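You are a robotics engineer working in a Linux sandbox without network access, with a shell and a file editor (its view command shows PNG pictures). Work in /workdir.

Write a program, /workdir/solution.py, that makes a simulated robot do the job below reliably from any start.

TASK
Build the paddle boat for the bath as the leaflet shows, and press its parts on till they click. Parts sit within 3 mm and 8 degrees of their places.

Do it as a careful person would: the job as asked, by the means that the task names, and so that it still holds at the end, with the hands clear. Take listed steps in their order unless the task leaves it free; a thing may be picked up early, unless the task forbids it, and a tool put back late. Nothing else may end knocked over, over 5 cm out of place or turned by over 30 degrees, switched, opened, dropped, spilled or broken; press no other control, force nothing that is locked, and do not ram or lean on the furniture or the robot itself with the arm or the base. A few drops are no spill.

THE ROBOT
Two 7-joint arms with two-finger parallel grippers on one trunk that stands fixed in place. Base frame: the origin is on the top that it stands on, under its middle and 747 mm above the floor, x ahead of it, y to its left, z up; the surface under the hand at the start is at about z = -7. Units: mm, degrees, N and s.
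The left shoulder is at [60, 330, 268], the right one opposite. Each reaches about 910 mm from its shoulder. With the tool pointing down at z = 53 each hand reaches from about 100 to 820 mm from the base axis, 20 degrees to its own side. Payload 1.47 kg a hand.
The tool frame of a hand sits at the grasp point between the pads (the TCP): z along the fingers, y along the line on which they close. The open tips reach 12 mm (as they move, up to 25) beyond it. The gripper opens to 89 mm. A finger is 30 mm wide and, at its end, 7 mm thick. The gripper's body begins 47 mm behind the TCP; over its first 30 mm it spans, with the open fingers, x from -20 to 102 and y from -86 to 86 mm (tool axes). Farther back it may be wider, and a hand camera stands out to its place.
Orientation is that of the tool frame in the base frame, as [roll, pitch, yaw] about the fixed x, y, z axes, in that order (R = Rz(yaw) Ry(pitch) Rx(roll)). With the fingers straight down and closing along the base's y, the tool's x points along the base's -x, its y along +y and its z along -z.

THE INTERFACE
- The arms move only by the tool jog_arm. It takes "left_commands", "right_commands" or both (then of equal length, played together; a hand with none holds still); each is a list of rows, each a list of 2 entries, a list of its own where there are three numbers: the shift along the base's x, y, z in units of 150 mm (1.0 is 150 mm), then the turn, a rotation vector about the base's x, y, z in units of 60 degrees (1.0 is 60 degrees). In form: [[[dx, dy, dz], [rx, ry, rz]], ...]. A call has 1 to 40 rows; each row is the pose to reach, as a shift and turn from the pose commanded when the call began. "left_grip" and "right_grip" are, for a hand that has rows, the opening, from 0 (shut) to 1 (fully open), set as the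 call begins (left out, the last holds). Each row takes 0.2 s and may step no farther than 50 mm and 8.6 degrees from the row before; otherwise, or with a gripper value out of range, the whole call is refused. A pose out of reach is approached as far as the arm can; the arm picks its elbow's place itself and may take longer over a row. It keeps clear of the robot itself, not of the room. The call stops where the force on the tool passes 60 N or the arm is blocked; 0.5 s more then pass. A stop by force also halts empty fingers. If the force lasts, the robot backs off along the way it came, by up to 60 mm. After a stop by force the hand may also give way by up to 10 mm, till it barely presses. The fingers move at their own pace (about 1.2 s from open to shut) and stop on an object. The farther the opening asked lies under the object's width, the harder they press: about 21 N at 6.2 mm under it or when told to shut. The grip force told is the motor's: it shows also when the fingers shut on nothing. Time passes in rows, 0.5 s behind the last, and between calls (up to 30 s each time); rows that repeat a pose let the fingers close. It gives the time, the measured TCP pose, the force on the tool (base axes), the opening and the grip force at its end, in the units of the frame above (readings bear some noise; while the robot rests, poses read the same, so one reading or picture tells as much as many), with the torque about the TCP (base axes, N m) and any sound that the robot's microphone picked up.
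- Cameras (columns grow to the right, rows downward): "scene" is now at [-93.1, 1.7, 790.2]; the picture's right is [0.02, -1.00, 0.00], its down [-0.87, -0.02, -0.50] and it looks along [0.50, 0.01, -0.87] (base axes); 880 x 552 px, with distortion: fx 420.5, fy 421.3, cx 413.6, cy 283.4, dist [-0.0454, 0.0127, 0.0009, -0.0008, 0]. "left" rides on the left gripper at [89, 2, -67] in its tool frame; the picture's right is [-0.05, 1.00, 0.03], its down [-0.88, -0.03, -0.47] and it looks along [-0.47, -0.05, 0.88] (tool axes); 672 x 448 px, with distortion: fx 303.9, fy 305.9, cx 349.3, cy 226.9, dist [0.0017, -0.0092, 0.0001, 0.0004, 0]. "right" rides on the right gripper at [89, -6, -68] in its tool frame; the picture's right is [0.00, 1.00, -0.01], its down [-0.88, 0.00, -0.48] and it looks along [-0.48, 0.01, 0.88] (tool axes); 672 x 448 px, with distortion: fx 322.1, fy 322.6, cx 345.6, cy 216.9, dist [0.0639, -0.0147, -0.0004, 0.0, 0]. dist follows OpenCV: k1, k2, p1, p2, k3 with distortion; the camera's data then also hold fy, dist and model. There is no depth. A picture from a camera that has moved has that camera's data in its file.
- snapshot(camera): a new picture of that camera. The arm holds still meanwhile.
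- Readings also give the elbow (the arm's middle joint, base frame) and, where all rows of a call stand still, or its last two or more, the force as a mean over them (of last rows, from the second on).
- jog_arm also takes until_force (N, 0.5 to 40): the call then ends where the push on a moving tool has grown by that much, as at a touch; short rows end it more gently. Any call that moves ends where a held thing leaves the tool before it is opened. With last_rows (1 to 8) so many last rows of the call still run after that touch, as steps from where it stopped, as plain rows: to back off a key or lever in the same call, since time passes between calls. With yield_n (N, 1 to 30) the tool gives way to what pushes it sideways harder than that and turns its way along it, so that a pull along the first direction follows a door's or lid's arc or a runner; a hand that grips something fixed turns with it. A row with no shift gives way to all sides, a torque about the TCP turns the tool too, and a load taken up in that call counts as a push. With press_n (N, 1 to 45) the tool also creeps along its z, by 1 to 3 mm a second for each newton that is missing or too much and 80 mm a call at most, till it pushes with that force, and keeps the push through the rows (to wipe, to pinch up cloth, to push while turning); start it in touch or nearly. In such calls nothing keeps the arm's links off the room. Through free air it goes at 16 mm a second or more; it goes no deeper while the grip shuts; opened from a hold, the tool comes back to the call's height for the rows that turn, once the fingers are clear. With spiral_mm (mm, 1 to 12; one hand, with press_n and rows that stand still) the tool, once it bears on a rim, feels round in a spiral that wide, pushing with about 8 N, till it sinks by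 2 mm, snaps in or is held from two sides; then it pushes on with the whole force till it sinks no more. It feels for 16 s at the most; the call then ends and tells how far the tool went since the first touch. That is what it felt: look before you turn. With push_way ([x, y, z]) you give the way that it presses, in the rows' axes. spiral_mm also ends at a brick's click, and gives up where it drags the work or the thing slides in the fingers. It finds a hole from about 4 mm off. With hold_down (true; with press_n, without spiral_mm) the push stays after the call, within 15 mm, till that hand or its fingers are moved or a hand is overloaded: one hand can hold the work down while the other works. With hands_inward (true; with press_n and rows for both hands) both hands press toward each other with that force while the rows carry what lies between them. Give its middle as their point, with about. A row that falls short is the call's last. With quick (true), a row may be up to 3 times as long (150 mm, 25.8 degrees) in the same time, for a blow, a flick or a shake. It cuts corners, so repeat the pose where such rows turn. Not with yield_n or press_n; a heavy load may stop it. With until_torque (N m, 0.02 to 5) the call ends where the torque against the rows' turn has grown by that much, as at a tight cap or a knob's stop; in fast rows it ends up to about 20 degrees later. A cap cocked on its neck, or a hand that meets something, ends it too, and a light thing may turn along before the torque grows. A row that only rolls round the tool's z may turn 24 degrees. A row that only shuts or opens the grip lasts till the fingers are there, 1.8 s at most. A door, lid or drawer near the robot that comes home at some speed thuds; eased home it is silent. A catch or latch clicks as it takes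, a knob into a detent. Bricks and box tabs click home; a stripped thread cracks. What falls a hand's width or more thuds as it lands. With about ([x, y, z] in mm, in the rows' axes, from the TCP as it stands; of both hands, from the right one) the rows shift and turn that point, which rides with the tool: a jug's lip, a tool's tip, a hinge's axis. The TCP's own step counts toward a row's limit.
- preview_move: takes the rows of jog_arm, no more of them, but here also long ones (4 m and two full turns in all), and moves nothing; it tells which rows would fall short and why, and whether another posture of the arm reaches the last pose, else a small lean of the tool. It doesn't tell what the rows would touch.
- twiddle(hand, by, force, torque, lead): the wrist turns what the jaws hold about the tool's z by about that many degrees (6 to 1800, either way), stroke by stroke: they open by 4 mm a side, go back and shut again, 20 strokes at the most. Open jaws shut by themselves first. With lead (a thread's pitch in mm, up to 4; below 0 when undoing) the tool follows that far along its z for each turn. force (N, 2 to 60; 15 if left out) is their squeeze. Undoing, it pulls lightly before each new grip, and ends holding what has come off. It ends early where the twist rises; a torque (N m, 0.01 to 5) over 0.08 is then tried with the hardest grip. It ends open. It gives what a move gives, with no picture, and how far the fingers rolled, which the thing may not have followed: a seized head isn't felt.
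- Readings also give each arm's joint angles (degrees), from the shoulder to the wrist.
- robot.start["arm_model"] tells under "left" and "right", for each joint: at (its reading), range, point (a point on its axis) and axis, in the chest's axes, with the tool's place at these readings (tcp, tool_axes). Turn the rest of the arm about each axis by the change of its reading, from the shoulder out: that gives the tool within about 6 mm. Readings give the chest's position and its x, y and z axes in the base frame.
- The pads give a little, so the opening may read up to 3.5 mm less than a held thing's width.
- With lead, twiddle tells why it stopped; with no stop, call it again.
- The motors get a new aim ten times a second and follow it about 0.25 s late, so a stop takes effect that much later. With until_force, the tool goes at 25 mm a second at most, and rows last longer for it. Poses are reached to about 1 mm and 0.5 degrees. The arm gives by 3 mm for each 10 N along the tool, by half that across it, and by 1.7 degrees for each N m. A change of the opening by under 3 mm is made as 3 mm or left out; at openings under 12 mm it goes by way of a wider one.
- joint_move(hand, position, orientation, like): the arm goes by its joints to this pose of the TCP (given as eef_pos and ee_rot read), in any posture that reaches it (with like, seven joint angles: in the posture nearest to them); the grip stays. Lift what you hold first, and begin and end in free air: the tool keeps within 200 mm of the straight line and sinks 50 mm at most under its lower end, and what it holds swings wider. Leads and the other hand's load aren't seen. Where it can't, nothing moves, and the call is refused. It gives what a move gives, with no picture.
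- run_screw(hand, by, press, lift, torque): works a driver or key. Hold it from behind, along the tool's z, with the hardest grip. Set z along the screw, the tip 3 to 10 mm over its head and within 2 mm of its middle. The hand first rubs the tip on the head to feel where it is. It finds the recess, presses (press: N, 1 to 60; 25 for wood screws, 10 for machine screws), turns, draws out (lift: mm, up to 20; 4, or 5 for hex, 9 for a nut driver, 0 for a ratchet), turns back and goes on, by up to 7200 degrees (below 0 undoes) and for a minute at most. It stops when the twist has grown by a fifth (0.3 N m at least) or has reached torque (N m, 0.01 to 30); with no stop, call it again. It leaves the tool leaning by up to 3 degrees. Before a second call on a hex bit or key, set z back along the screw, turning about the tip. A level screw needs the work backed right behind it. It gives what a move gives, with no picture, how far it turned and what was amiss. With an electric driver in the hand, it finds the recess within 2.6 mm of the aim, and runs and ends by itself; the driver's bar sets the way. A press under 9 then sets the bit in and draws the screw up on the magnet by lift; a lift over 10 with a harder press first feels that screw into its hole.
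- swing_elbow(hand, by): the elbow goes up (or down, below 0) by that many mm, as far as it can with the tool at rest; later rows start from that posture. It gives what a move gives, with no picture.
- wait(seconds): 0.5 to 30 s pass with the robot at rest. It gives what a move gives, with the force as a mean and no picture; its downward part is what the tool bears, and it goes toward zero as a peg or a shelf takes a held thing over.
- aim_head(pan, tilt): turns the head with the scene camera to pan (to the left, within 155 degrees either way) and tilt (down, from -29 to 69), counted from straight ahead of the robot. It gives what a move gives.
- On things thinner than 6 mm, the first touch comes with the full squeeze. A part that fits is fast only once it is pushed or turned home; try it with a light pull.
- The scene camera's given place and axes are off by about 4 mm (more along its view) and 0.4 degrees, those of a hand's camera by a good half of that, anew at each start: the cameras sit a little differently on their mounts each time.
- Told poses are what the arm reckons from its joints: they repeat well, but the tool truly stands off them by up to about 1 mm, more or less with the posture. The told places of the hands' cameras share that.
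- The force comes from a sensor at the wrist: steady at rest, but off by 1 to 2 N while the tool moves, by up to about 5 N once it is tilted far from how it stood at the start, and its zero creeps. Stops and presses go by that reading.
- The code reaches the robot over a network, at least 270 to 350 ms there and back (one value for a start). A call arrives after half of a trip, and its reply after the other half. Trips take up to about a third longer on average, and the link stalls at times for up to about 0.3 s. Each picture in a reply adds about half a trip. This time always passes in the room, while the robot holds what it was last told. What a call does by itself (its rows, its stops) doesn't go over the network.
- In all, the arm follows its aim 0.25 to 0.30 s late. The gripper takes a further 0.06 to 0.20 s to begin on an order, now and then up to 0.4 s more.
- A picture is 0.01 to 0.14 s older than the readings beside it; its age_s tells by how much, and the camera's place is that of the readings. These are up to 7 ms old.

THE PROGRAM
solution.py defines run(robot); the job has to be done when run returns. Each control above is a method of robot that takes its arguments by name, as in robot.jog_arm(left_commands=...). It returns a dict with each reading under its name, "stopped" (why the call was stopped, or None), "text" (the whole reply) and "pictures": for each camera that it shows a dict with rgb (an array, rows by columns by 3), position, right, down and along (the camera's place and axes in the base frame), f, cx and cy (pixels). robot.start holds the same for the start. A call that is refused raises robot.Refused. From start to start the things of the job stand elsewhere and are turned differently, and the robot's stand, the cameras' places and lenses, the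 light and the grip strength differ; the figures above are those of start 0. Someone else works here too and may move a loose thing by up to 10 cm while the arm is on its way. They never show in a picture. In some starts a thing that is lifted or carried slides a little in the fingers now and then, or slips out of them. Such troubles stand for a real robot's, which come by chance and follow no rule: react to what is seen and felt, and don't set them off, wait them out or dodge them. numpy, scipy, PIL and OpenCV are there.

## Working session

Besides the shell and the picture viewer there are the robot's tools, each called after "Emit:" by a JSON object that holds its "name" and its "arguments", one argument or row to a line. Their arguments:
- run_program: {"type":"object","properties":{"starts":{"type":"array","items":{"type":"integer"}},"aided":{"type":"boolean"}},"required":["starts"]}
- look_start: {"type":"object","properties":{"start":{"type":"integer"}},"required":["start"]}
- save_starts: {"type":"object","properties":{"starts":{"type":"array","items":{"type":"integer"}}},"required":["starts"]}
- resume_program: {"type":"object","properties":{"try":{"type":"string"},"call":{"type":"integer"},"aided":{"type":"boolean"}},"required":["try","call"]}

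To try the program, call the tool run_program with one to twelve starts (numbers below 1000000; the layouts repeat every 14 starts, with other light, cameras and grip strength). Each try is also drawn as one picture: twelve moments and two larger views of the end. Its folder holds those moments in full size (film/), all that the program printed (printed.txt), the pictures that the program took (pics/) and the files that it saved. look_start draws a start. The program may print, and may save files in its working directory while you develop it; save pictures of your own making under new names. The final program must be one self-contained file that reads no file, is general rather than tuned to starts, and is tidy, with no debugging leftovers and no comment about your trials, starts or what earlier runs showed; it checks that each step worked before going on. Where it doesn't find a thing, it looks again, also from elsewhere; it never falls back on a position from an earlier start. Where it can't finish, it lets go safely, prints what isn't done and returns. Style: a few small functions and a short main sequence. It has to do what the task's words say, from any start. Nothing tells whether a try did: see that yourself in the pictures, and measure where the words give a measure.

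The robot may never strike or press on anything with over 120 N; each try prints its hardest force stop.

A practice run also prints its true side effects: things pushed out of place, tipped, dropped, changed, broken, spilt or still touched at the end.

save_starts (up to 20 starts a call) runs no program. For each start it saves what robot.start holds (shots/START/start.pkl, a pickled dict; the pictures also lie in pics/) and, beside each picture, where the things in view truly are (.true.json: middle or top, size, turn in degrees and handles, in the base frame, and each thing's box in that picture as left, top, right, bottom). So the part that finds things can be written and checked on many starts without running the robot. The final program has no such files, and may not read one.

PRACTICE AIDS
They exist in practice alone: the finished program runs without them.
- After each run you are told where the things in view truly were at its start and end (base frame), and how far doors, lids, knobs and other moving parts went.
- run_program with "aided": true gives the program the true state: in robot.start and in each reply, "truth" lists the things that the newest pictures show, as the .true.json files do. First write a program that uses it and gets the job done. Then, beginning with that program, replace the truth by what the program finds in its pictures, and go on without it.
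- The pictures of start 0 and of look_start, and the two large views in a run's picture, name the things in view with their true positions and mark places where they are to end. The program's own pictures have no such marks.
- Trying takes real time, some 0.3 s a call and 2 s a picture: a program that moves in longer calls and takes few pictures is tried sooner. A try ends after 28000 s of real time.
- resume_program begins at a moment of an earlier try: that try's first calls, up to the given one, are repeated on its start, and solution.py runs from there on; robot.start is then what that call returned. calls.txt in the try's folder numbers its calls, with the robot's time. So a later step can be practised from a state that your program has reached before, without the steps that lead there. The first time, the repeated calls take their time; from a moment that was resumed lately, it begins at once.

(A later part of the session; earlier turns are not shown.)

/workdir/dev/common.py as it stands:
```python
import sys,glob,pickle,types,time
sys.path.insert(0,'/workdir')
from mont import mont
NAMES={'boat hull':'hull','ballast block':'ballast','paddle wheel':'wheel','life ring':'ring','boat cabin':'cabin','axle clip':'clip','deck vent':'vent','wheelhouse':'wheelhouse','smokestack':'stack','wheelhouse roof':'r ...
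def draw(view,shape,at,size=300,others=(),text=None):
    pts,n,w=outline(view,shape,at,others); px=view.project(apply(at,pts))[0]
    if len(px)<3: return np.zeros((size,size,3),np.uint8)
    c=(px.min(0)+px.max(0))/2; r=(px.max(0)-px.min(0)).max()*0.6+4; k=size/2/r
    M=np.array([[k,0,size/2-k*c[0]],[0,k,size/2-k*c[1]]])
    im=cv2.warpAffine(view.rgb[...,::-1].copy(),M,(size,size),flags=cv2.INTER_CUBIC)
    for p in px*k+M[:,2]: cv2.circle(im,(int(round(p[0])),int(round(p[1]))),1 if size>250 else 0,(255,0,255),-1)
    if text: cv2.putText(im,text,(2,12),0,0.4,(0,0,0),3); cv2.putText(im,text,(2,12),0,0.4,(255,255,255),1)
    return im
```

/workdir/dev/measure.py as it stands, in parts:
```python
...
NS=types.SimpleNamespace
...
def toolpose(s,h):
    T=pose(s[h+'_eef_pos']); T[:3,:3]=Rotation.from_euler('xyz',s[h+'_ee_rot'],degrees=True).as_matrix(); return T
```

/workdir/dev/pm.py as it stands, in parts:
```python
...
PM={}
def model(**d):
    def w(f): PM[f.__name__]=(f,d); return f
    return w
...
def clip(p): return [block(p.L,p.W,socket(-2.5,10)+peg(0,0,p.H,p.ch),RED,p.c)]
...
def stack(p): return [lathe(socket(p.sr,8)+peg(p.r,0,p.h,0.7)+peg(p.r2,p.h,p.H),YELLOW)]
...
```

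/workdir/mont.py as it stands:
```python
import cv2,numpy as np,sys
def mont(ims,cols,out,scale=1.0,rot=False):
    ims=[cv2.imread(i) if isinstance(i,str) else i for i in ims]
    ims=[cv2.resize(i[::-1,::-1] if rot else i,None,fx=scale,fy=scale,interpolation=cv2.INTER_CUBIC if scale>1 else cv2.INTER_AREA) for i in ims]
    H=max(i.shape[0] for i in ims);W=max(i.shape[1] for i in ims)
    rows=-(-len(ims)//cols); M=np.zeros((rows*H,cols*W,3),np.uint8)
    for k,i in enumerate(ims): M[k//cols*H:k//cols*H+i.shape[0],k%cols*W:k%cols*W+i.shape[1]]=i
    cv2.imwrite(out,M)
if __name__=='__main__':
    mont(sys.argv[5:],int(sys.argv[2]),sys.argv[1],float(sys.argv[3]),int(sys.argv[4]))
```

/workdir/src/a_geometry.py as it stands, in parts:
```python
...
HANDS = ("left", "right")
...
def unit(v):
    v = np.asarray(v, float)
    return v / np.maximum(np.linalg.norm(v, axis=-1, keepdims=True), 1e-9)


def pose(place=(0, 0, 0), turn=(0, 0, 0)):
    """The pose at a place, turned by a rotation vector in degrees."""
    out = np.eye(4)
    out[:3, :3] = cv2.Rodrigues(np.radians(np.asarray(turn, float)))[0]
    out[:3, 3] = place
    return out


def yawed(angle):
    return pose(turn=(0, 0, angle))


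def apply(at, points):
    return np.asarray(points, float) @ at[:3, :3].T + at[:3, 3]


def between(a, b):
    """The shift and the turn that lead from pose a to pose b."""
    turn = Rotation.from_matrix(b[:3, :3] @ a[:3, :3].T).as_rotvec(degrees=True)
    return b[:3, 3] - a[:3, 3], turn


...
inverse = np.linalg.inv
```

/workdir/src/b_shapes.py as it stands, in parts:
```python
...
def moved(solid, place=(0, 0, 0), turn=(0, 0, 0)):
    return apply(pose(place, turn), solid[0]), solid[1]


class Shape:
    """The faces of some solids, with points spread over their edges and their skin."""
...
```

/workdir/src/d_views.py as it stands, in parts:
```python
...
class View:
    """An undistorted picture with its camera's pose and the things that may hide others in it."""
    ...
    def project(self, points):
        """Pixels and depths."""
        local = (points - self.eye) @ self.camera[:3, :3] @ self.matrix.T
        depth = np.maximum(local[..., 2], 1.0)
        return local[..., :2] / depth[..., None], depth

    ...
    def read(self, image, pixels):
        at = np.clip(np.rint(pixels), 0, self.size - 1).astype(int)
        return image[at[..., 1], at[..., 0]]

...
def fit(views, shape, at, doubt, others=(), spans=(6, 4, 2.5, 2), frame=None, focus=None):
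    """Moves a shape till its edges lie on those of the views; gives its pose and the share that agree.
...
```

View /workdir/v/a.png

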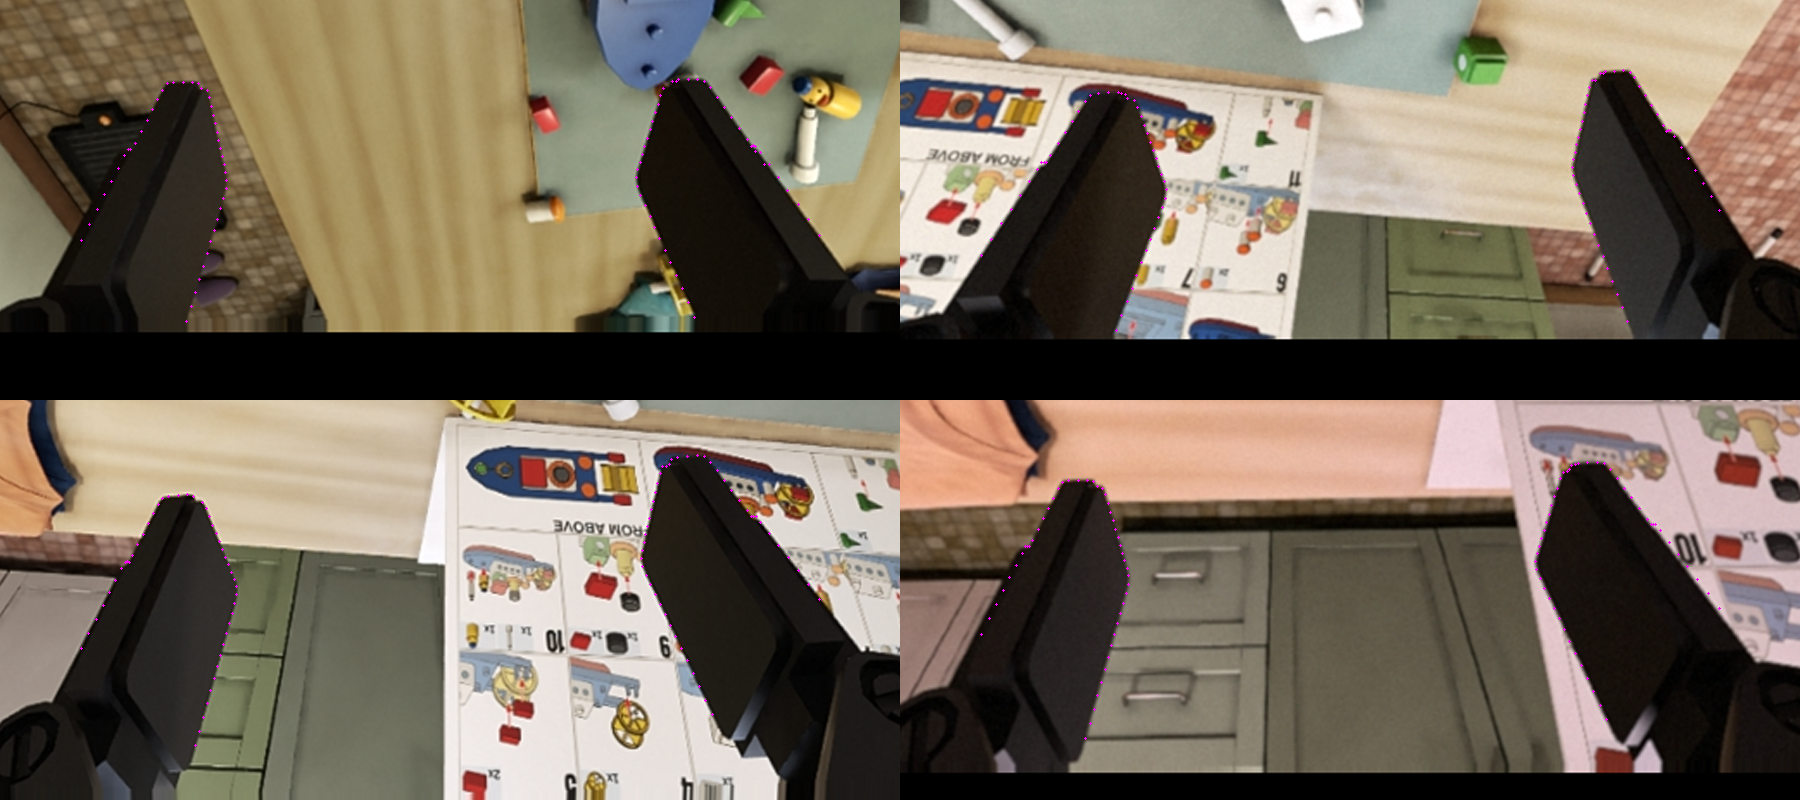

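```bash
cd /workdir; cat > src/f_arm.py <<'E'


# ---------------------------------------------------------------- arm and gripper models

class Arm:
    """Kinematics of one arm, for many postures (in degrees) at once."""

    def __init__(self, model, chest):
        self.zero = np.array(model["at"], float)
        self.low, self.high = np.array(model["range"], float).T + [[8], [-8]]
        self.points = apply(chest, model["point"])
        self.axes = unit(model["axis"]) @ chest[:3, :3].T
        self.tool = pose(model["tcp"])
        self.tool[:3, :3] = Rotation.from_matrix(np.transpose(model["tool_axes"])).as_matrix()
        self.tool = chest @ self.tool
        self.shoulder = self.points[0]
        self.high[3] = self.high[3] - 2

    def forward(self, postures):
        """Tool poses, and the places and axes of the joints."""
        angles = np.radians(np.atleast_2d(postures) - self.zero)[..., None, None]
        turn, shift = np.tile(np.eye(3), (len(angles), 1, 1)), 0
        points, axes = [], []
        for k, (point, axis) in enumerate(zip(self.points, self.axes)):
            points.append(turn @ point + shift)
            axes.append(turn @ axis)
            spin = np.cross(np.eye(3), axis)
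            turn = turn @ (np.eye(3) + np.sin(angles[:, k]) * spin + (1 - np.cos(angles[:, k])) * (spin @ spin))
            shift = points[-1] - turn @ point
        tools = np.tile(np.eye(4), (len(angles), 1, 1))
        tools[:, :3, :3], tools[:, :3, 3] = turn, shift
        return tools @ self.tool, np.stack(points, 1), np.stack(axes, 1)

    def first_guess(self, tools):
        """Elbow-up postures that face the given tool poses."""
        out = tools[:, :3, 3] - 200 * tools[:, :3, 2] - self.shoulder
        postures = np.tile([0.0, 15, 0, 110, 0, 55, 0], (len(tools), 1))
        postures[:, 0] = np.degrees(np.arctan2(out[:, 1], out[:, 0])) * np.sign(self.axes[0, 2])
        now, _, axes = self.forward(postures)
        rest = Rotation.from_matrix(tools[:, :3, :3] @ now[:, :3, :3].transpose(0, 2, 1)).as_quat()
        postures[:, 6] = np.degrees(2 * np.arctan2((rest[:, :3] * axes[:, 6]).sum(1), rest[:, 3]))
        return postures

    def solve(self, tools, postures=None):
        """Postures for some tool poses, with the elbow up, and by how much they miss."""
        fresh = postures is None
        postures = self.first_guess(tools) if fresh else np.array(np.atleast_2d(postures), float)
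        ease = np.array([1, 1, 0.15, 1, 1, 1, 1])
        for damping in np.geomspace(80, 4, 22 if fresh else 10):
            now, points, axes = self.forward(postures)
            twist = np.cross(now[:, :3, :3], tools[:, :3, :3], axis=1).sum(2) / 2
            miss = np.c_[tools[:, :3, 3] - now[:, :3, 3], 300 * twist]
            slopes = np.dstack([np.cross(axes, now[:, None, :3, 3] - points), 300 * axes]) * ease[:, None]
            pull = np.linalg.solve(slopes.transpose(0, 2, 1) @ slopes + damping ** 2 * np.eye(6), miss[..., None])
            postures += np.clip(np.degrees(slopes @ pull)[..., 0] * ease, -25, 25)
            if fresh:
                postures[:, 6] = (postures[:, 6] + 180) % 360 - 180
            postures[:, :6] = np.clip(postures, self.low, self.high)[:, :6]
        beyond = np.abs(postures - np.clip(postures, self.low, self.high)).max(1)
        return postures, np.linalg.norm(miss, axis=1) + 5 * beyond
E
cat > dev/t2.py <<'E'
for f in('src/a_geometry.py','src/f_arm.py','dev/common.py'): exec(open('/workdir/'+f).read())
import os
np.set_printoptions(suppress=True,linewidth=200,precision=1)
for i in (0,3,5,15,12):
    s=pickle.load(open(f'/workdir/shots/{i}/start.pkl','rb')); C=pose(s['chest position']); C[:3,:3]=np.transpose(s['chest axes'])
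    for h in HANDS:
        a=Arm(s['arm_model'][h],C); T,P,A=a.forward([0,15,0,110,0,55,0]); print(i,h,s[h+'_joint angles'],T[0,:3,3],T[0,:3,0].round(3),T[0,:3,2],a.axes[0],a.forward([0,90,0,0,0,0,0])[1][0,[3,4,6]].ravel())
h='right'
for r,tilt,yaw in((700,0,0),(712,0,0),(730,0,0),(800,30,0),(840,45,0),(860,60,0),(872,75,0),(872,90,0),(870,55,0),(200,0,0),(170,0,0),(140,0,0),(102,-30,0),(102,-45,0),(500,65,0),(500,65,60),(400,65,90),(400,65,130),(400,65,180),(400,-25,0)):
    T=pose([60+r,-330,30])@yawed(yaw)@pose(turn=(0,-tilt,0))@pose(turn=(180,0,0)); q,m=a.solve(T[None]); print(r,tilt,yaw,q[0],m,a.forward(q)[1][0,4])
t=time.time(); a.solve(np.tile(T,(1000,1,1))); print(time.time()-t)
E
python3 dev/t2.py
```

```text
0 left [55.0, -23.5, -30.0, 125.7, -11.9, 75.4, -149.7] [587.8 329.9 157.8] [ 1. -0.  0.] [ 0.  0. -1.] [ 0.  0. -1.] [353.3 329.9 215.6 695.9 329.7 293.1 792.9 329.7 369. ]
0 right [65.8, -11.9, -35.3, 116.3, -7.1, 73.6, -146.9] [ 587.5 -330.1  157.8] [ 1. -0.  0.] [ 0. -0. -1.] [0. 0. 1.] [ 353.  -330.1  215.6  695.5 -330.2  293.   792.5 -330.2  369.1]
3 left [-69.0, -14.8, -2.4, 124.6, -0.7, 70.2, 108.9] [587.7 329.8 157.7] [ 1. -0.  0.] [ 0.  0. -1.] [ 0.  0. -1.] [353.2 329.8 215.5 695.7 329.6 293.  792.7 329.6 369.1]
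3 right [35.0, 12.8, 8.0, 95.7, -1.9, 71.7, -136.6] [ 587.5 -330.3  157.7] [ 1. -0.  0.] [ 0.  0. -1.] [0. 0. 1.] [ 352.9 -330.2  215.5  695.4 -330.3  293.1  792.5 -330.4  369.1]
5 left [-86.0, -15.1, -2.4, 112.9, -0.6, 82.2, 91.8] [587.6 330.3 157.6] [1. 0. 0.] [ 0.  0. -1.] [ 0.  0. -1.] [353.  330.3 215.4 695.5 330.4 293.  792.6 330.4 369. ]
5 right [40.8, 1.8, 6.7, 99.7, -0.2, 78.5, -132.4] [ 587.6 -329.7  157.6] [ 1. -0.  0.] [ 0.  0. -1.] [0. 0. 1.] [ 353.1 -329.7  215.4  695.6 -329.7  292.8  792.6 -329.7  368.9]
15 left [-52.7, -14.5, 28.1, 116.5, 7.0, 76.5, 153.0] [587.7 329.7 157.6] [ 1. -0. -0.] [-0.  0. -1.] [ 0.  0. -1.] [353.2 329.7 215.4 695.8 329.7 292.9 792.7 329.6 368.9]
15 right [19.1, 21.4, 21.3, 85.4, -7.9, 74.7, -138.8] [ 587.5 -330.3  157.6] [ 1. -0. -0.] [-0. -0. -1.] [0. 0. 1.] [ 353.1 -330.3  215.4  695.5 -330.4  292.8  792.6 -330.4  368.9]
12 left [67.3, -40.1, -28.1, 126.7, -17.7, 89.9, -134.9] [587.4 330.  157.8] [ 1.  0. -0.] [-0.  0. -1.] [ 0.  0. -1.] [352.9 329.9 215.5 695.4 329.9 293.  792.3 329.9 368.9]
12 right [58.9, -23.7, -21.2, 122.1, -8.5, 80.2, -139.1] [ 587.4 -330.   157.8] [ 1.  0. -0.] [-0.  0. -1.] [0. 0. 1.] [ 353.  -330.   215.6  695.5 -330.   293.1  792.5 -330.   369. ]
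700 0 0 [ 0.  61.8 -0.  54.7 -0.  63.5  0. ] [0.] [ 684.1 -330.   276.8]
712 0 0 [ 0.  66.7 -0.  45.7 -0.  67.6  0. ] [0.] [ 696.1 -330.   276.8]
730 0 0 [ 0.  83.6  0.  14.6 -0.  81.8  0. ] [6.5] [ 707.1 -330.   276.6]
800 30 0 [ 0.  65.1 -0.  60.8 -0.  24.1  0. ] [0.] [ 670.8 -330.   205.8]
840 45 0 [ 0.  73.  -0.  55.5 -0.   6.5  0. ] [0.] [ 671.8 -330.   150.8]
860 60 0 [  0.   83.2  -0.   47.1   0.1 -10.4  -0. ] [0.] [ 668.3 -329.9   87.6]
872 75 0 [ -0.  110.   -0.    5.    0.    4.2   0. ] [13.3] [ 660.5 -330.    44. ]
872 90 0 [  0.  110.   -0.   18.5   0.  -36.9   0. ] [263.6] [ 633.7 -330.   -33.9]
870 55 0 [ 0.  86.6 -0.  36.7 -0.1  1.6  0.1] [0.] [ 684.3 -330.   109.3]
200 0 0 [  0.  -40.1   0.  171.   -0.   34.7   0. ] [163.5] [ 221.  -330.   360.2]
170 0 0 [   0.  -108.     0.   171.    -0.    91.5    0. ] [266.1] [  35.  -330.1  452. ]
140 0 0 [   0.  -108.     0.   171.    -0.    98.7    0. ] [232.1] [  35.  -330.1  452. ]
102 -30 0 [  0.  -21.3   0.  171.    0.   55.3   0. ] [54.5] [ 242.1 -330.   303.5]
102 -45 0 [  0.   -1.1   0.  163.8   0.   62.3   0. ] [0.] [ 282.8 -330.   258.2]
500 65 0 [  0.  50.  -0. 145.   0. -80.   0.] [0.] [ 304.2 -330.    65.5]
500 65 60 [ -24.    33.2    2.   124.7   86.5   63.1 -155.4] [0.] [ 435.3 -482.6  196.9]
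400 65 90 [ -28.2   34.5    0.7  121.5   55.1   77.2 -158.1] [0.] [ 431.7 -523.9  198.2]
400 65 130 [ -18.3   49.5    0.4   92.    28.8   98.5 -160.3] [0.] [ 564.8 -494.6  199.1]
400 65 180 [   0.    60.5   -0.    70.    -0.   114.5 -180. ] [65.] [ 651.6 -330.   203.1]
400 -25 0 [  0.   24.3  -0.  118.9  -0.   61.8   0. ] [0.] [ 495.5 -330.   285.8]
0.0510256290435791
```

```bash
cd /workdir; python3 - <<'E'
s=open('src/f_arm.py').read()
s=s.replace("        self.high[3] = self.high[3] - 2\n","").replace("[[8], [-8]]","[[5], [-5]]")
open('src/f_arm.py','w').write(s)
E
cat > dev/e4.py <<'E'
import pickle
def run(robot):
    s=robot.start; C=pose(s['chest position']); C[:3,:3]=np.transpose(s['chest axes']); arms={h:Arm(s['arm_model'][h],C) for h in HANDS}
    st=[s]; log=[]; rng=np.random.default_rng(1)
    def jm(h,T,q):
        q0=np.array(st[0][h+'_joint angles']); t0=st[0]['t']
        try: st[0]=robot.joint_move(hand=h,position=T[:3,3].tolist(),orientation=Rotation.from_matrix(T[:3,:3]).as_euler('xyz',degrees=True).tolist(),like=list(map(float,q)))
        except robot.Refused as e: print('refused',e,T[:3,3],q); return False
        print(h,'dq %.0f dt %.1f'%(np.abs(q-q0).max(),st[0]['t']-t0),np.round(st[0][h+'_joint angles']-q),np.round(st[0][h+'_eef_pos']-T[:3,3],1),st[0]['stopped']); return True
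    def snap(h,tag): log.append((h,robot.snapshot(camera=h),st[0],tag))
    def park(h):
        q=np.array([-45,-20,0,110,0,90,0.]); jm(h,arms[h].forward(q)[0][0],q)
    def views(h,c,n,dist,tag,zmin):
        Ts=np.array([pose(c)@yawed(y)@pose(turn=(0,-t,0))@pose(turn=(180,0,0))@pose([0,0,-dist]) for y in range(0,360,15) for t in(-20,0,20)])
        q,m=arms[h].solve(Ts); ok=np.flatnonzero((m<0.5)&(np.abs(q[:,6])<160)&(q[:,3]>40)&(Ts[:,2,3]>zmin))
        if len(ok)<3: return
        ok=ok[np.argsort(q[ok,6])]
        for i in ok[np.linspace(0,len(ok)-1,n).astype(int)]:
            if jm(h,Ts[i],q[i]): snap(h,tag)
    T=s['truth']; H=[t for t in T if 'hull' in t['name']][0]
    park('right')
    for h in HANDS:
        park(h)
        Tt=pose(np.r_[H['centre'][:2],330])@pose(turn=(180,0,0)); jm(h,Tt,arms[h].solve(Tt[None])[0][0])
        views(h,H['centre'],9,100,'boat hull',90)
        for g in(0.7,0.35,0.0,1):
            st[0]=robot.jog_arm(**{h+'_commands':[[[0,0,0],[0,0,0]]],h+'_grip':g}); snap(h,'grip')
        jm(h,Tt,arms[h].solve(Tt[None])[0][0])
        if h=='left': park(h)
    for t in T:
        if any(k in t['name'] for k in('hull','paj','leaf','board')): continue
        views('right',t['centre'],3,75,t['name'],78)
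    pickle.dump(log,open('snaps.pkl','wb'))
E
cat src/a_geometry.py src/f_arm.py dev/e4.py > solution.py
```

```text
(no output)
```

Emit:
{"name": "run_program", "arguments": {
  "starts": [2,20],
  "aided": true
}}

```text
start 2: the program ran to its end; ended at 313 s after 138 calls; force stops 0; side effects: none; picture: runs/008_start2/film.png
truly, at the start (base frame, mm): boat hull middle [530.0, -60.0, 27.0], turned 1.0 degrees; ballast block middle [467.0, 23.0, 20.0], turned 111.0 degrees; paddle wheel middle [756.0, -44.0, 31.0], turned -1.0 degrees; life ring middle [362.0, -120.0, 11.0], turned -79.0 degrees; boat cabin middle [330.0, 20.0, 24.0], turned -59.0 degrees; axle clip middle [835.0, -64.0, 12.0], turned -88.0 degrees; axle clip middle [716.0, -128.0, 12.0], turned 166.0 degrees; deck vent middle [661.0, 106.0, 15.0], turned 103.0 degrees; deck vent middle [820.0, 83.0, 15.0], turned -48.0 degrees; wheelhouse middle [219.0, 101.0, 20.0], turned 48.0 degrees; smokestack middle [257.0, 0.0, 16.0], turned 128.0 degrees; wheelhouse roof middle [247.0, -124.0, 12.0], turned 174.0 degrees; smokestack crown middle [404.0, -142.0, 12.0], turned -6.0 degrees; duck captain middle [561.0, -197.0, 10.0], turned 74.0 degrees; boat mast middle [600.0, 11.0, 13.0], turned 122.0 degrees; boat flag middle [685.0, 36.0, 12.0], turned -76.0 degrees
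truly, at the end (base frame, mm): boat hull middle [530.0, -60.0, 27.0], turned 1.0 degrees; ballast block middle [467.0, 23.0, 20.0], turned 111.0 degrees; paddle wheel middle [756.0, -44.0, 31.0], turned -1.0 degrees; life ring middle [362.0, -120.0, 11.0], turned -79.0 degrees; boat cabin middle [330.0, 20.0, 24.0], turned -59.0 degrees; axle clip middle [835.0, -64.0, 12.0], turned -88.0 degrees; axle clip middle [716.0, -128.0, 12.0], turned 166.0 degrees; deck vent middle [661.0, 106.0, 15.0], turned 103.0 degrees; deck vent middle [820.0, 83.0, 15.0], turned -48.0 degrees; wheelhouse middle [219.0, 101.0, 20.0], turned 48.0 degrees; smokestack middle [257.0, 0.0, 16.0], turned 128.0 degrees; wheelhouse roof middle [247.0, -124.0, 12.0], turned 174.0 degrees; smokestack crown middle [404.0, -142.0, 12.0], turned -6.0 degrees; duck captain middle [561.0, -197.0, 10.0], turned 74.0 degrees; boat mast middle [600.0, 11.0, 13.0], turned 122.0 degrees; boat flag middle [685.0, 36.0, 12.0], turned -76.0 degrees
 dq 134 dt 4.3 [ 0.  0. -0. -0. -0.  0.  0.] [ 0.3 -0.1  0.3] None
right dq 158 dt 4.7 [ 1.  0. -2. -0.  2.  0. -1.] [0.5 0.2 0. ] None
right dq 304 dt 7.6 [-5. -0.  5.  0. -1. -0.  1.] [ 0.1 -0.3 -0.1] None
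right dq 161 dt 4.8 [ 1. -0. -1.  0.  0. -0. -0.] [0.3 0.3 0.5] None
right dq 153 dt 4.6 [ 2.  0. -1. -0.  0. -0. -0.] [0.3 0.  0.2] None
right dq 316 dt 7.8 [ 2. -0. -2.  0. -1. -0.  1.] [-0.4 -0.6 -0.3] None
right dq 154 dt 4.8 [-0.  0.  0. -0. -0.  0. -0.] [ 0.4 -0.2  0. ] None
right dq 164 dt 4.8 [ 1.  0. -1.  0. -1. -0.  1.] [ 0.4 -0.2  0.4] None
right dq 311 dt 7.7 [-0.  0.  0. -0. -0. -0.  0.] [ 0.4  0.1 -0.4] None
right dq 152 dt 4.7 [ 0.  0. -1. -0.  1.  0. -0.] [ 0.2 -0.1  0.4] None
right dq 155 dt 4.7 [ 1.  0. -2. -0.  2.  0. -1.] [ 0.1 -0.2  0. ] None
right dq 304 dt 7.5 [-1. -0.  1.  0. -1. -0.  0.] [-0.1 -0.5  0.3] None
right dq 133 dt 4.2 [-0. -0.  0.  0.  0. -0. -1.] [ 0.  -0.4  0.3] None
right dq 158 dt 4.8 [ 1. -0. -2.  0.  1.  0. -1.] [-0.3  0.  -0.1] None
right dq 298 dt 7.4 [-6. -0.  6.  0. -1. -0.  1.] [-0.1  0.   0.3] None
right dq 151 dt 4.6 [-1.  0.  2. -0. -1.  0.  1.] [-0.1  0.3 -0.4] None
right dq 162 dt 4.8 [ 1.  0. -1. -0.  0.  0. -0.] [ 0.2  0.2 -0.4] None
right dq 312 dt 7.7 [-4.  0.  4. -0. -1.  0.  1.] [ 0.1  0.2 -0.6] None
right dq 151 dt 4.6 [-5.  0.  5. -0.  0. -0. -0.] [-0.5  0.4 -0.2] None
right dq 153 dt 4.6 [ 1. -0. -1.  0.  0. -0.  0.] [-0.3  0.  -0.3] None
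right dq 306 dt 7.6 [ 5. -0. -5.  0. -1. -0.  1.] [-0.1 -0.2  0.2] None
right dq 155 dt 4.7 [-7.  0.  7. -0.  0.  0. -0.] [-0.1 -0.3 -0.3] None
right dq 155 dt 4.6 [-7.  0.  7. -0.  1. -0. -0.] [-0.2  0.4 -0.2] None
right dq 309 dt 7.8 [-3.  0.  3. -0. -1. -0.  1.] [0.2 0.2 0.3] None
right dq 151 dt 4.6 [ 0.  0. -0. -0.  0. -0.  0.] [0.1 0.4 0.1] None
right dq 153 dt 4.6 [ 3. -0. -3. -0.  1. -0. -1.] [-0.4  0.   0.3] None
right dq 309 dt 7.7 [-1.  0.  1. -0. -1.  0.  1.] [ 0.3  0.  -0.6] None
right dq 158 dt 4.7 [ 1.  0. -1. -0.  1.  0. -0.] [-0.3  0.1 -0.2] None
right dq 159 dt 4.7 [ 1. -0. -1.  0.  1. -0. -1.] [-0.2 -0.2  0.4] None
right dq 306 dt 7.6 [-2.  0.  3. -0. -2.  0.  1.] [-0.4 -0.3  0. ] None
right dq 149 dt 4.5 [ 0. -0. -0.  0.  0. -0. -0.] [-0.5 -0.  -0.4] None
right dq 153 dt 4.6 [-0.  0.  0. -0. -1.  0.  1.] [ 0.3 -0.3 -0.3] None
right dq 311 dt 7.7 [-0.  0.  0. -0. -0.  0.  0.] [ 0.2  0.1 -0.1] None
right dq 155 dt 4.7 [ 1.  0. -1.  0.  0. -0. -0.] [ 0.3 -0.1 -0.2] None
right dq 155 dt 4.6 [ 1.  0. -2. -0.  2.  0. -1.] [-0.4  0.  -0.3] None

start 20: the program ran to its end; ended at 323 s after 144 calls; force stops 4, the hardest at 286 N; side effects: boat wheel on the floor; picture: runs/008_start20/film.png
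truly, at the start (base frame, mm): boat hull middle [536.0, -153.0, 26.0], turned -9.0 degrees; ballast block middle [297.0, -147.0, 18.0], turned 113.0 degrees; paddle wheel middle [663.0, -104.0, 30.0], turned -115.0 degrees; life ring middle [433.0, 27.0, 9.0], turned 49.0 degrees; boat cabin middle [400.0, -282.0, 16.0], turned -59.0 degrees; axle clip middle [769.0, -117.0, 10.0], turned 59.0 degrees; axle clip middle [862.0, -69.0, 10.0], turned -76.0 degrees; deck vent middle [512.0, -71.0, 13.0], turned -103.0 degrees; deck vent middle [822.0, -80.0, 13.0], turned 21.0 degrees; wheelhouse middle [178.0, -240.0, 12.0], turned 23.0 degrees; smokestack middle [118.0, -136.0, 8.0], turned 33.0 degrees; wheelhouse roof middle [190.0, -6.0, 6.0], turned 121.0 degrees; smokestack crown middle [382.0, -31.0, 10.0], turned -1.0 degrees; duck captain middle [609.0, -1.0, 14.0], turned -77.0 degrees; boat mast middle [555.0, -226.0, 11.0], turned 142.0 degrees; boat flag middle [745.0, -207.0, 11.0], turned 178.0 degrees
truly, at the end (base frame, mm): boat hull middle [960.0, -80.0, 19.0], turned 19.0 degrees; ballast block middle [244.0, -341.0, 11.0], turned 123.0 degrees; paddle wheel middle [1272.0, -101.0, -710.0], turned 100.0 degrees; life ring middle [585.0, -204.0, 9.0], turned -71.0 degrees; boat cabin middle [451.0, -495.0, 16.0], turned 28.0 degrees; axle clip middle [962.0, -212.0, 3.0], turned -100.0 degrees; deck vent middle [441.0, -114.0, 13.0], turned -112.0 degrees; deck vent middle [973.0, 1.0, 6.0], turned 129.0 degrees; wheelhouse middle [178.0, -240.0, 12.0], turned 23.0 degrees; smokestack middle [118.0, -136.0, 8.0], turned 33.0 degrees; wheelhouse roof middle [185.0, -10.0, 6.0], turned 113.0 degrees; smokestack crown middle [315.0, -342.0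, 3.0], turned -17.0 degrees; duck captain middle [529.0, -21.0, 15.0], turned 153.0 degrees; boat flag middle [892.0, -358.0, 1.0], turned -149.0 degrees; boat leaflet middle [716.0, -267.0, 27.0], turned -151.0 degrees; bath boat board middle [518.0, -130.0, -1.0], turned -21.0 degrees
 158 dt 4.7 [-0.  0.  0. -0.  0.  0. -0.] [0.5 0.1 0.2] None
right dq 159 dt 4.7 [ 1. -0. -1. -0.  1. -0. -0.] [ 0.5 -0.1  0.3] None
right dq 316 dt 7.7 [ 2.  0. -3. -0. -6. -0.  4.] [ 0.5  0.2 -0.1] None
right dq 151 dt 4.6 [-2.  0.  2. -0. -0.  0.  0.] [-0.1  0.5  0. ] None
right dq 162 dt 4.7 [ 5. -0. -4.  0.  0. -0. -0.] [0.6 0.1 0.5] None
right dq 311 dt 7.7 [-0.  0.  0.  0. -1. -0.  1.] [ 0.2  0.1 -0.7] None
right dq 156 dt 4.6 [ 1.  0. -1. -0.  1.  0. -1.] [-0.3 -0.1 -0.5] None
right dq 156 dt 4.6 [ 2.  0. -2. -0.  3.  0. -2.] [-0.3 -0.4 -0.8] None
right dq 316 dt 7.8 [-3.  0.  4. -0. -2. -0.  1.] [-0.2  0.4 -0.3] None
right dq 157 dt 4.6 [ 0.  0. -0. -0.  0.  0.  0.] [ 0.2 -0.  -0.1] None
right dq 158 dt 4.7 [ 1.  0. -1. -0.  1.  0. -0.] [ 0.2 -0.1 -0.5] None
right dq 313 dt 7.6 [-1.  0.  1. -1. -1.  0.  0.] [ 0.6 -0.7  0.5] None
right dq 138 dt 4.3 [-0.  0. -0. -0.  0.  0. -0.] [ 0.  -0.3 -0.2] None
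right dq 161 dt 4.7 [ 1.  1. -3. -1.  3.  1. -1.] [-0.2  0.7 -0.6] None
right dq 298 dt 7.4 [ 2. -0. -2.  0. -1. -0.  1.] [-0.2 -0.3 -0.1] None
right dq 151 dt 4.5 [-1.  0.  1. -0.  1.  0. -1.] [ 0.3  0.1 -0.3] None
right dq 159 dt 4.7 [-3.  0.  3.  0.  2. -0. -2.] [ 0.3  0.  -0.5] None
right dq 312 dt 7.7 [ 1. -0. -1.  0. -1.  0.  1.] [ 0.3 -0.4  0.4] None
right dq 157 dt 4.6 [-3. -0.  3. -0.  1.  0. -1.] [ 0.3 -0.1  0. ] None
right dq 158 dt 4.6 [-5.  0.  5. -0.  2. -0. -1.] [ 0.4 -0.1 -0.4] None
right dq 312 dt 7.7 [ 2.  0. -2. -0. -1.  0.  1.] [-0.2  0.2 -0.5] None
right dq 149 dt 4.5 [-6.  0.  6. -0.  2.  0. -1.] [ 0.3 -0.  -0.4] None
right dq 166 dt 4.8 [-5. -0.  5.  0.  1. -0. -1.] [-0.2  0.2 -0.3] None
right dq 309 dt 7.7 [-1.  0.  1. -0. -0. -0.  0.] [ 0.   0.2 -0.2] None
right dq 150 dt 4.5 [ 3. -0. -3. -0.  1.  0. -1.] [ 0.  -0.8  0.4] None
right dq 162 dt 4.7 [ 1.  0. -1. -0.  0.  0. -0.] [ 0.6 -0.4 -0.3] None
right dq 309 dt 7.6 [-1.  0.  1. -0. -2.  0.  1.] [ 0.4  0.4 -0.5] None
right dq 149 dt 4.6 [-0.  0.  0. -0. -0.  0. -0.] [ 0.  -0.2 -0.1] None
right dq 152 dt 4.5 [ 0.  0. -0. -0.  1.  0. -1.] [-0.2  0.2 -0.4] None
right dq 305 dt 7.6 [-2.  0.  2. -0. -1. -0.  1.] [0.5 0.  0.1] None
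right dq 149 dt 4.5 [-0. -0.  0.  0. -0. -0.  0.] [-0.2 -0.5  0.3] None
right dq 160 dt 4.7 [ 1. -0. -2.  0.  1. -0. -1.] [-0.  -0.7 -0.7] None
right dq 311 dt 7.6 [-2.  1.  4. -1. -3.  1.  2.] [ 0.3 -0.1 -0.2] None
right dq 148 dt 4.5 [ 1.  0. -2. -0.  2.  0. -1.] [0.1 0.6 0.1] None
right dq 152 dt 4.5 [ 1.  0. -1. -0.  1.  0. -1.] [-0.1 -0.6 -0.1] None
```

```bash
cd /workdir; ls runs; head -22 runs/*start2/printed.txt; grep -h refused runs/*start2*/printed.txt; ls -l --time-style=full-iso runs/*start2*/{solution.py,printed.txt} | awk '{print $7,$9}'
```

```text
002_start15
003_start15
004_start15
005_start8
007_start12
008_start2
008_start20
right dq 150 dt 3.9 [ 2. -0. -2.  0. -0. -0.  1.] [-0.  -0.1 -0.8] None
left dq 152 dt 4.0 [ 2.  0. -2. -0. -0.  0.  0.] [-0.2  0.7  0. ] None
left dq 83 dt 3.6 [-0. -0.  0.  0. -0. -0.  0.] [ 0.7  0.6 -0.3] None
left dq 195 dt 5.7 [-2.  0.  3. -0. -2.  0.  1.] [ 0.1 -0.1  0. ] None
left dq 39 dt 2.4 [-2.  0.  2. -0. -1.  0.  1.] [0.1 0.2 0.2] None
left dq 29 dt 2.2 [ 2.  0. -2. -0.  1. -0. -1.] [ 0.2  0.  -0.6] None
left dq 35 dt 2.3 [-1. -0.  1.  0. -1. -0.  0.] [0.3 0.  0.4] None
left dq 46 dt 2.5 [-0. -0.  1.  0. -0. -0.  0.] [-0.2  0.3  0.1] None
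left dq 60 dt 2.8 [ 1.  0. -1. -0.  1.  0. -0.] [-0.1  0.1 -0.4] None
left dq 30 dt 2.2 [ 0.  0. -0. -0. -0.  0.  0.] [-0.2 -0.3  0.3] None
left dq 33 dt 2.4 [ 1. -0. -1.  0.  1. -0. -0.] [ 0.4 -0.1  0.7] None
left dq 42 dt 2.4 [ 2.  0. -2. -0.  1.  0. -0.] [0.1 0.1 0.1] None
left dq 120 dt 4.0 [-2.  0.  3. -0. -2.  0.  1.] [-0.2 -0.5  0. ] None
left dq 83 dt 3.5 [ 2.  0. -2.  0. -0. -0.  0.] [ 0.8  0.1 -0.2] None
right dq 2 dt 1.1 [ 2. -0. -2.  0. -1. -0.  0.] [-0.2 -0.1 -0.5] None
right dq 73 dt 2.6 [-1.  0.  1. -0. -0. -0.  0.] [0.2 1.3 0. ] None
right dq 188 dt 4.7 [ 0.  0. -0. -0.  0. -0. -0.] [0.1 0.3 0.3] None
right dq 38 dt 2.4 [ 1. -0. -1.  0.  1. -0. -0.] [-0.3 -0.5  0.1] None
right dq 43 dt 2.5 [-1. -0.  1.  0. -0. -0.  0.] [ 0.2 -0.1 -0.2] None
right dq 33 dt 2.3 [ 1.  0. -1. -0.  1.  0.  0.] [-0.2  0.2 -0.6] None
right dq 44 dt 2.5 [ 0. -0. -1.  0.  0.  0.  0.] [-0.2 -0.9  0. ] None
right dq 44 dt 2.6 [ 0.  0. -0. -0. -0.  0. -0.] [ 0.3 -0.1  0. ] None
refused it found no way there; nothing moved [ 536. -153.  330.] [ 4.54251434e+01  5.08152169e+01 -2.43596839e-03  2.33799148e+01
refused it found no way there; nothing moved [ 536. -153.  330.] [ 4.54251434e+01  5.08152169e+01 -2.43596839e-03  2.33799148e+01
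16:29:51.889253237 runs/008_start2/printed.txt
16:23:59.599092769 runs/008_start2/solution.py
16:32:24.260622905 runs/008_start20/printed.txt
16:23:56.247074422 runs/008_start20/solution.py
```

```bash
cd /workdir; head -8 runs/008_start20/printed.txt | cut -c1-330; python3 -c "
import pickle
s=pickle.load(open('shots/20/start.pkl','rb')); print(s['left_joint angles'],s['left_eef_pos'])"; ls runs/008_start20/film | head -20; python3 mont.py v/a.png 1 0.6 0 runs/008_start20/film.png
```

```text
right dq 145 dt 3.8 [ 2.  0. -2. -0. -0.  0.  1.] [-0.2 -0.4 -0.7] None
left dq 141 dt 3.8 [ 2.  0. -2. -0. -0.  0.  0.] [-0.3  0.4 -0.2] None
refused it found no way there; nothing moved [ 536. -153.  330.] [ 4.54251434e+01  5.08152169e+01 -2.43596839e-03  2.33799148e+01
  4.53990541e-03  1.04914706e+02  4.54084224e+01]
left dq 154 dt 4.0 [-43. -15.   3.  -3.   6.  37.  19.] [ 94.9 417.  103.9] stopped (left hand): the force on the tool passed its limit at 91 N (the readings are from after the stop); the commanded pose is now the measured one
left dq 47 dt 2.0 [-38. -17.   3.   5.  15.  17. -18.] [121.5 347.9 103.4] stopped (left hand): the force on the tool passed its limit at 286 N (the readings are from after the stop); the commanded pose is now the measured one
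left dq 46 dt 2.5 [ 1. -1. -0.  2. -5. -2.  6.] [ 6.2 -1.6 11.4] None
left dq 28 dt 2.1 [ 0. -2.  2.  1. -6. -2.  2.] [ 3.3 -7.5 23.3] None
[51.1, -17.5, -13.0, 114.0, -3.9, 83.1, -140.8] [377.6, 103.5, 351.8]
00_0s.png
01_21s.png
02_36s.png
03_56s.png
04_73s.png
05_93s.png
06_127s.png
07_154s.png
08_188s.png
09_229s.png
10_279s.png
11_323s.png
```

View /workdir/v/a.png

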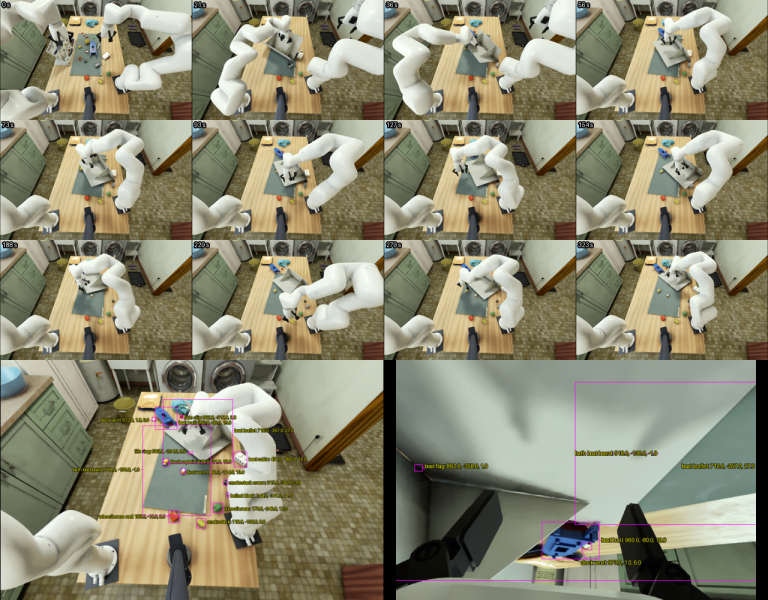

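```bash
cd /workdir
cat > dev/t3.py <<'E'
exec(open('/workdir/dev/measure.py').read())
from scipy.optimize import least_squares
np.set_printoptions(suppress=True,linewidth=200,precision=2)
_o=outline
def outline(view,shape,at,others=()):
    p,n,w=_o(view,shape,at,others)
    m=np.zeros(view.open.shape,np.uint8)
    for t in view.project(apply(at,shape.faces))[0]: cv2.fillConvexPoly(m,np.int32(np.rint(t)),1)
    k=(view.read(m,view.project(apply(at,p))[0]+1.8*n)==0)&(p[:,2]>shape.corners[:,2].max()-32)
    return p[k],n[k],w[k]
f,d=PM['fingers']; d.update(pw=29.0, pt=12.3, pc=2.4, t1=1.7, fw=30.7, ft=13.0, fc=2.2, t2=7.2, t3=7.9, sz=-3.9)
sift=cv2.SIFT_create(1500,contrastThreshold=0.01)
for run,h in(('005_start8','right'),('008_start2','right'),('008_start2','left'),('008_start20','right'),('008_start20','left')):
    L=[l for l in pickle.load(open(f'/workdir/runs/{run}/snaps.pkl','rb')) if l[0]==h]
    V=[View(l[1]['pictures'][h]) for l in L]; T=[toolpose(l[2],h) for l in L]
    M=np.array([np.r_[between(inverse(T[0])@V[0].camera,inverse(t)@v.camera)] for t,v in zip(T,V)]); print(run,h,'mount spread vs last reading',M.std(0))
    s0=pickle.load(open(f"/workdir/shots/{run.split('start')[1]}/start.pkl",'rb')); mount=inverse(toolpose(s0,h))@View(s0['pictures'][h]).camera
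    T=[v.camera@inverse(mount) for v in V]
    E=[]
    for l,v,t in zip(L,V,T):
        w=l[2][h+'_gripper_width']; dz=np.sqrt(55**2-(w/2-9)**2)-42.09
        sh=Shape([moved(s,(0,0,dz)) for s in f(NS(**{**d,'w':w/2}))])
        A,q=fit([v],sh,t,[3,3,3,0,0,0,0],spans=(16,12,8,5,3,2),frame=t)
        if w<88: print('   w',w,(inverse(t)@A)[:3,3],round(q,2))
        elif q>0.75: E.append((inverse(t)@A)[:3,3])
    if E: print('   fingers shift',np.median(E,0),np.std(E,0),len(E),len(L))
    F=[sift.detectAndCompute(cv2.cvtColor(v.rgb,cv2.COLOR_RGB2GRAY),cv2.erode(np.uint8(v.lab[...,0]>22),np.ones((15,15)))) for v in V]
    pr=[]
    for i,j in itertools.combinations(range(len(V)),2):
        if j-i>8 or np.linalg.norm(V[i].eye-V[j].eye)<25: continue
        for a,b in cv2.BFMatcher().knnMatch(F[i][1],F[j][1],k=2):
            if a.distance<0.7*b.distance and F[i][0][a.queryIdx].size<8: pr.append((i,j,*F[i][0][a.queryIdx].pt,*F[j][0][a.trainIdx].pt))
    pr=np.array(pr); I,J=pr[:,:2].astype(int).T; K=V[0].matrix
    def res(x):
        C=np.array(T)@(pose(x[:3])@mount@pose(turn=x[3:6]))
        ray=lambda p,k:unit(np.einsum('nij,nj->ni',C[k,:3,:3],np.c_[(p-0.25-K[:2,2])/np.diag(K)[:2]/(1+x[6]/100),np.ones(len(p))]))
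        a,b=ray(pr[:,2:4],I),ray(pr[:,4:],J); t=unit(C[I,:3,3]-C[J,:3,3])
        return 310*(np.cross(a,b)*t).sum(1)/np.sqrt((np.cross(a,t)**2+np.cross(b,t)**2).sum(1))
    k=np.abs(res(np.zeros(7)))<10
    r=least_squares(lambda x:np.r_[res(x)[k],x*0.05],np.zeros(7),loss='cauchy',f_scale=0.5); print('   features: -camera shift',-r.x[:3],'rot',r.x[3:6],'focal%',r.x[6].round(2),k.sum(),np.median(np.abs(r.fun)).round(2),'sd',np.sqrt(np.diag(inverse(r.jac.T@r.jac)))[:3]*.5)
E
time python3 dev/t3.py
```

```text
005_start8 right mount spread vs last reading [0.23 0.34 0.34 0.08 0.07 0.09]
   fingers shift [ 0.96  0.4  -0.05] [0.01 0.01 0.02] 44 45
   features: -camera shift [-0.14  0.26  2.74] rot [-0.04 -0.24 -0.03] focal% 0.86 650 0.76 sd [0.11 0.24 0.3 ]
008_start2 right mount spread vs last reading [0.2  0.23 0.22 0.06 0.06 0.06]
   w 61.9 [-0.94  0.14  3.87] 0.75
   w 30.8 [-0.11  0.14  2.94] 0.68
   w 0.0 [1.21 1.58 1.08] 0.28
   fingers shift [-0.75  0.15  3.79] [0.06 0.02 0.04] 45 52
   features: -camera shift [-3.04  0.35  6.25] rot [-0.3   0.04  0.1 ] focal% 1.23 739 0.39 sd [0.22 0.14 0.4 ]
008_start2 left mount spread vs last reading [0.24 0.26 0.33 0.08 0.05 0.08]
   w 61.9 [ 1.36 -2.11 -1.97] 0.77
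   w 30.8 [ 1.94 -2.15 -2.51] 0.71
   w 0.0 [ 8.23  0.12 -9.55] 0.42
   fingers shift [ 1.56 -2.12 -2.02] [0.04 0.02 0.05] 9 13
   features: -camera shift [0.04 0.02 2.68] rot [ 0.05  0.41 -0.57] focal% -0.35 246 1.7 sd [5.01 0.69 9.44]
008_start20 right mount spread vs last reading [0.22 0.26 0.25 0.05 0.04 0.06]
   w 61.9 [ 1.63 -2.05 -0.51] 0.75
   w 30.8 [ 2.26 -1.99 -1.22] 0.72
   w 0.0 [0.96 2.15 0.48] 0.25
   fingers shift [ 1.81 -1.97 -0.82] [0.03 0.02 0.08] 49 55
   features: -camera shift [ 0.76 -0.82 -0.58] rot [-0.29  0.4   0.01] focal% 0.21 571 1.95 sd [0.22 0.1  0.45]
008_start20 left mount spread vs last reading [0.4  0.67 0.64 0.25 0.35 0.12]
   w 87.7 [-2.37  0.25  0.9 ] 0.11
   w 64.8 [0.13 3.38 2.55] 0.19
   w 29.5 [ 0.   -0.31  0.36] 0.18
   w 0.0 [ 0.04  1.36 -0.03] 0.13
   fingers shift [ 0.08 -1.16 -2.16] [0. 0. 0.] 1 13
   features: -camera shift [-4.76  3.21 -6.35] rot [-0.12  0.46 -0.92] focal% 1.39 371 0.11 sd [0.4  0.36 1.71]
real	0m13.055s
user	0m16.433s
sys	0m1.247s
```

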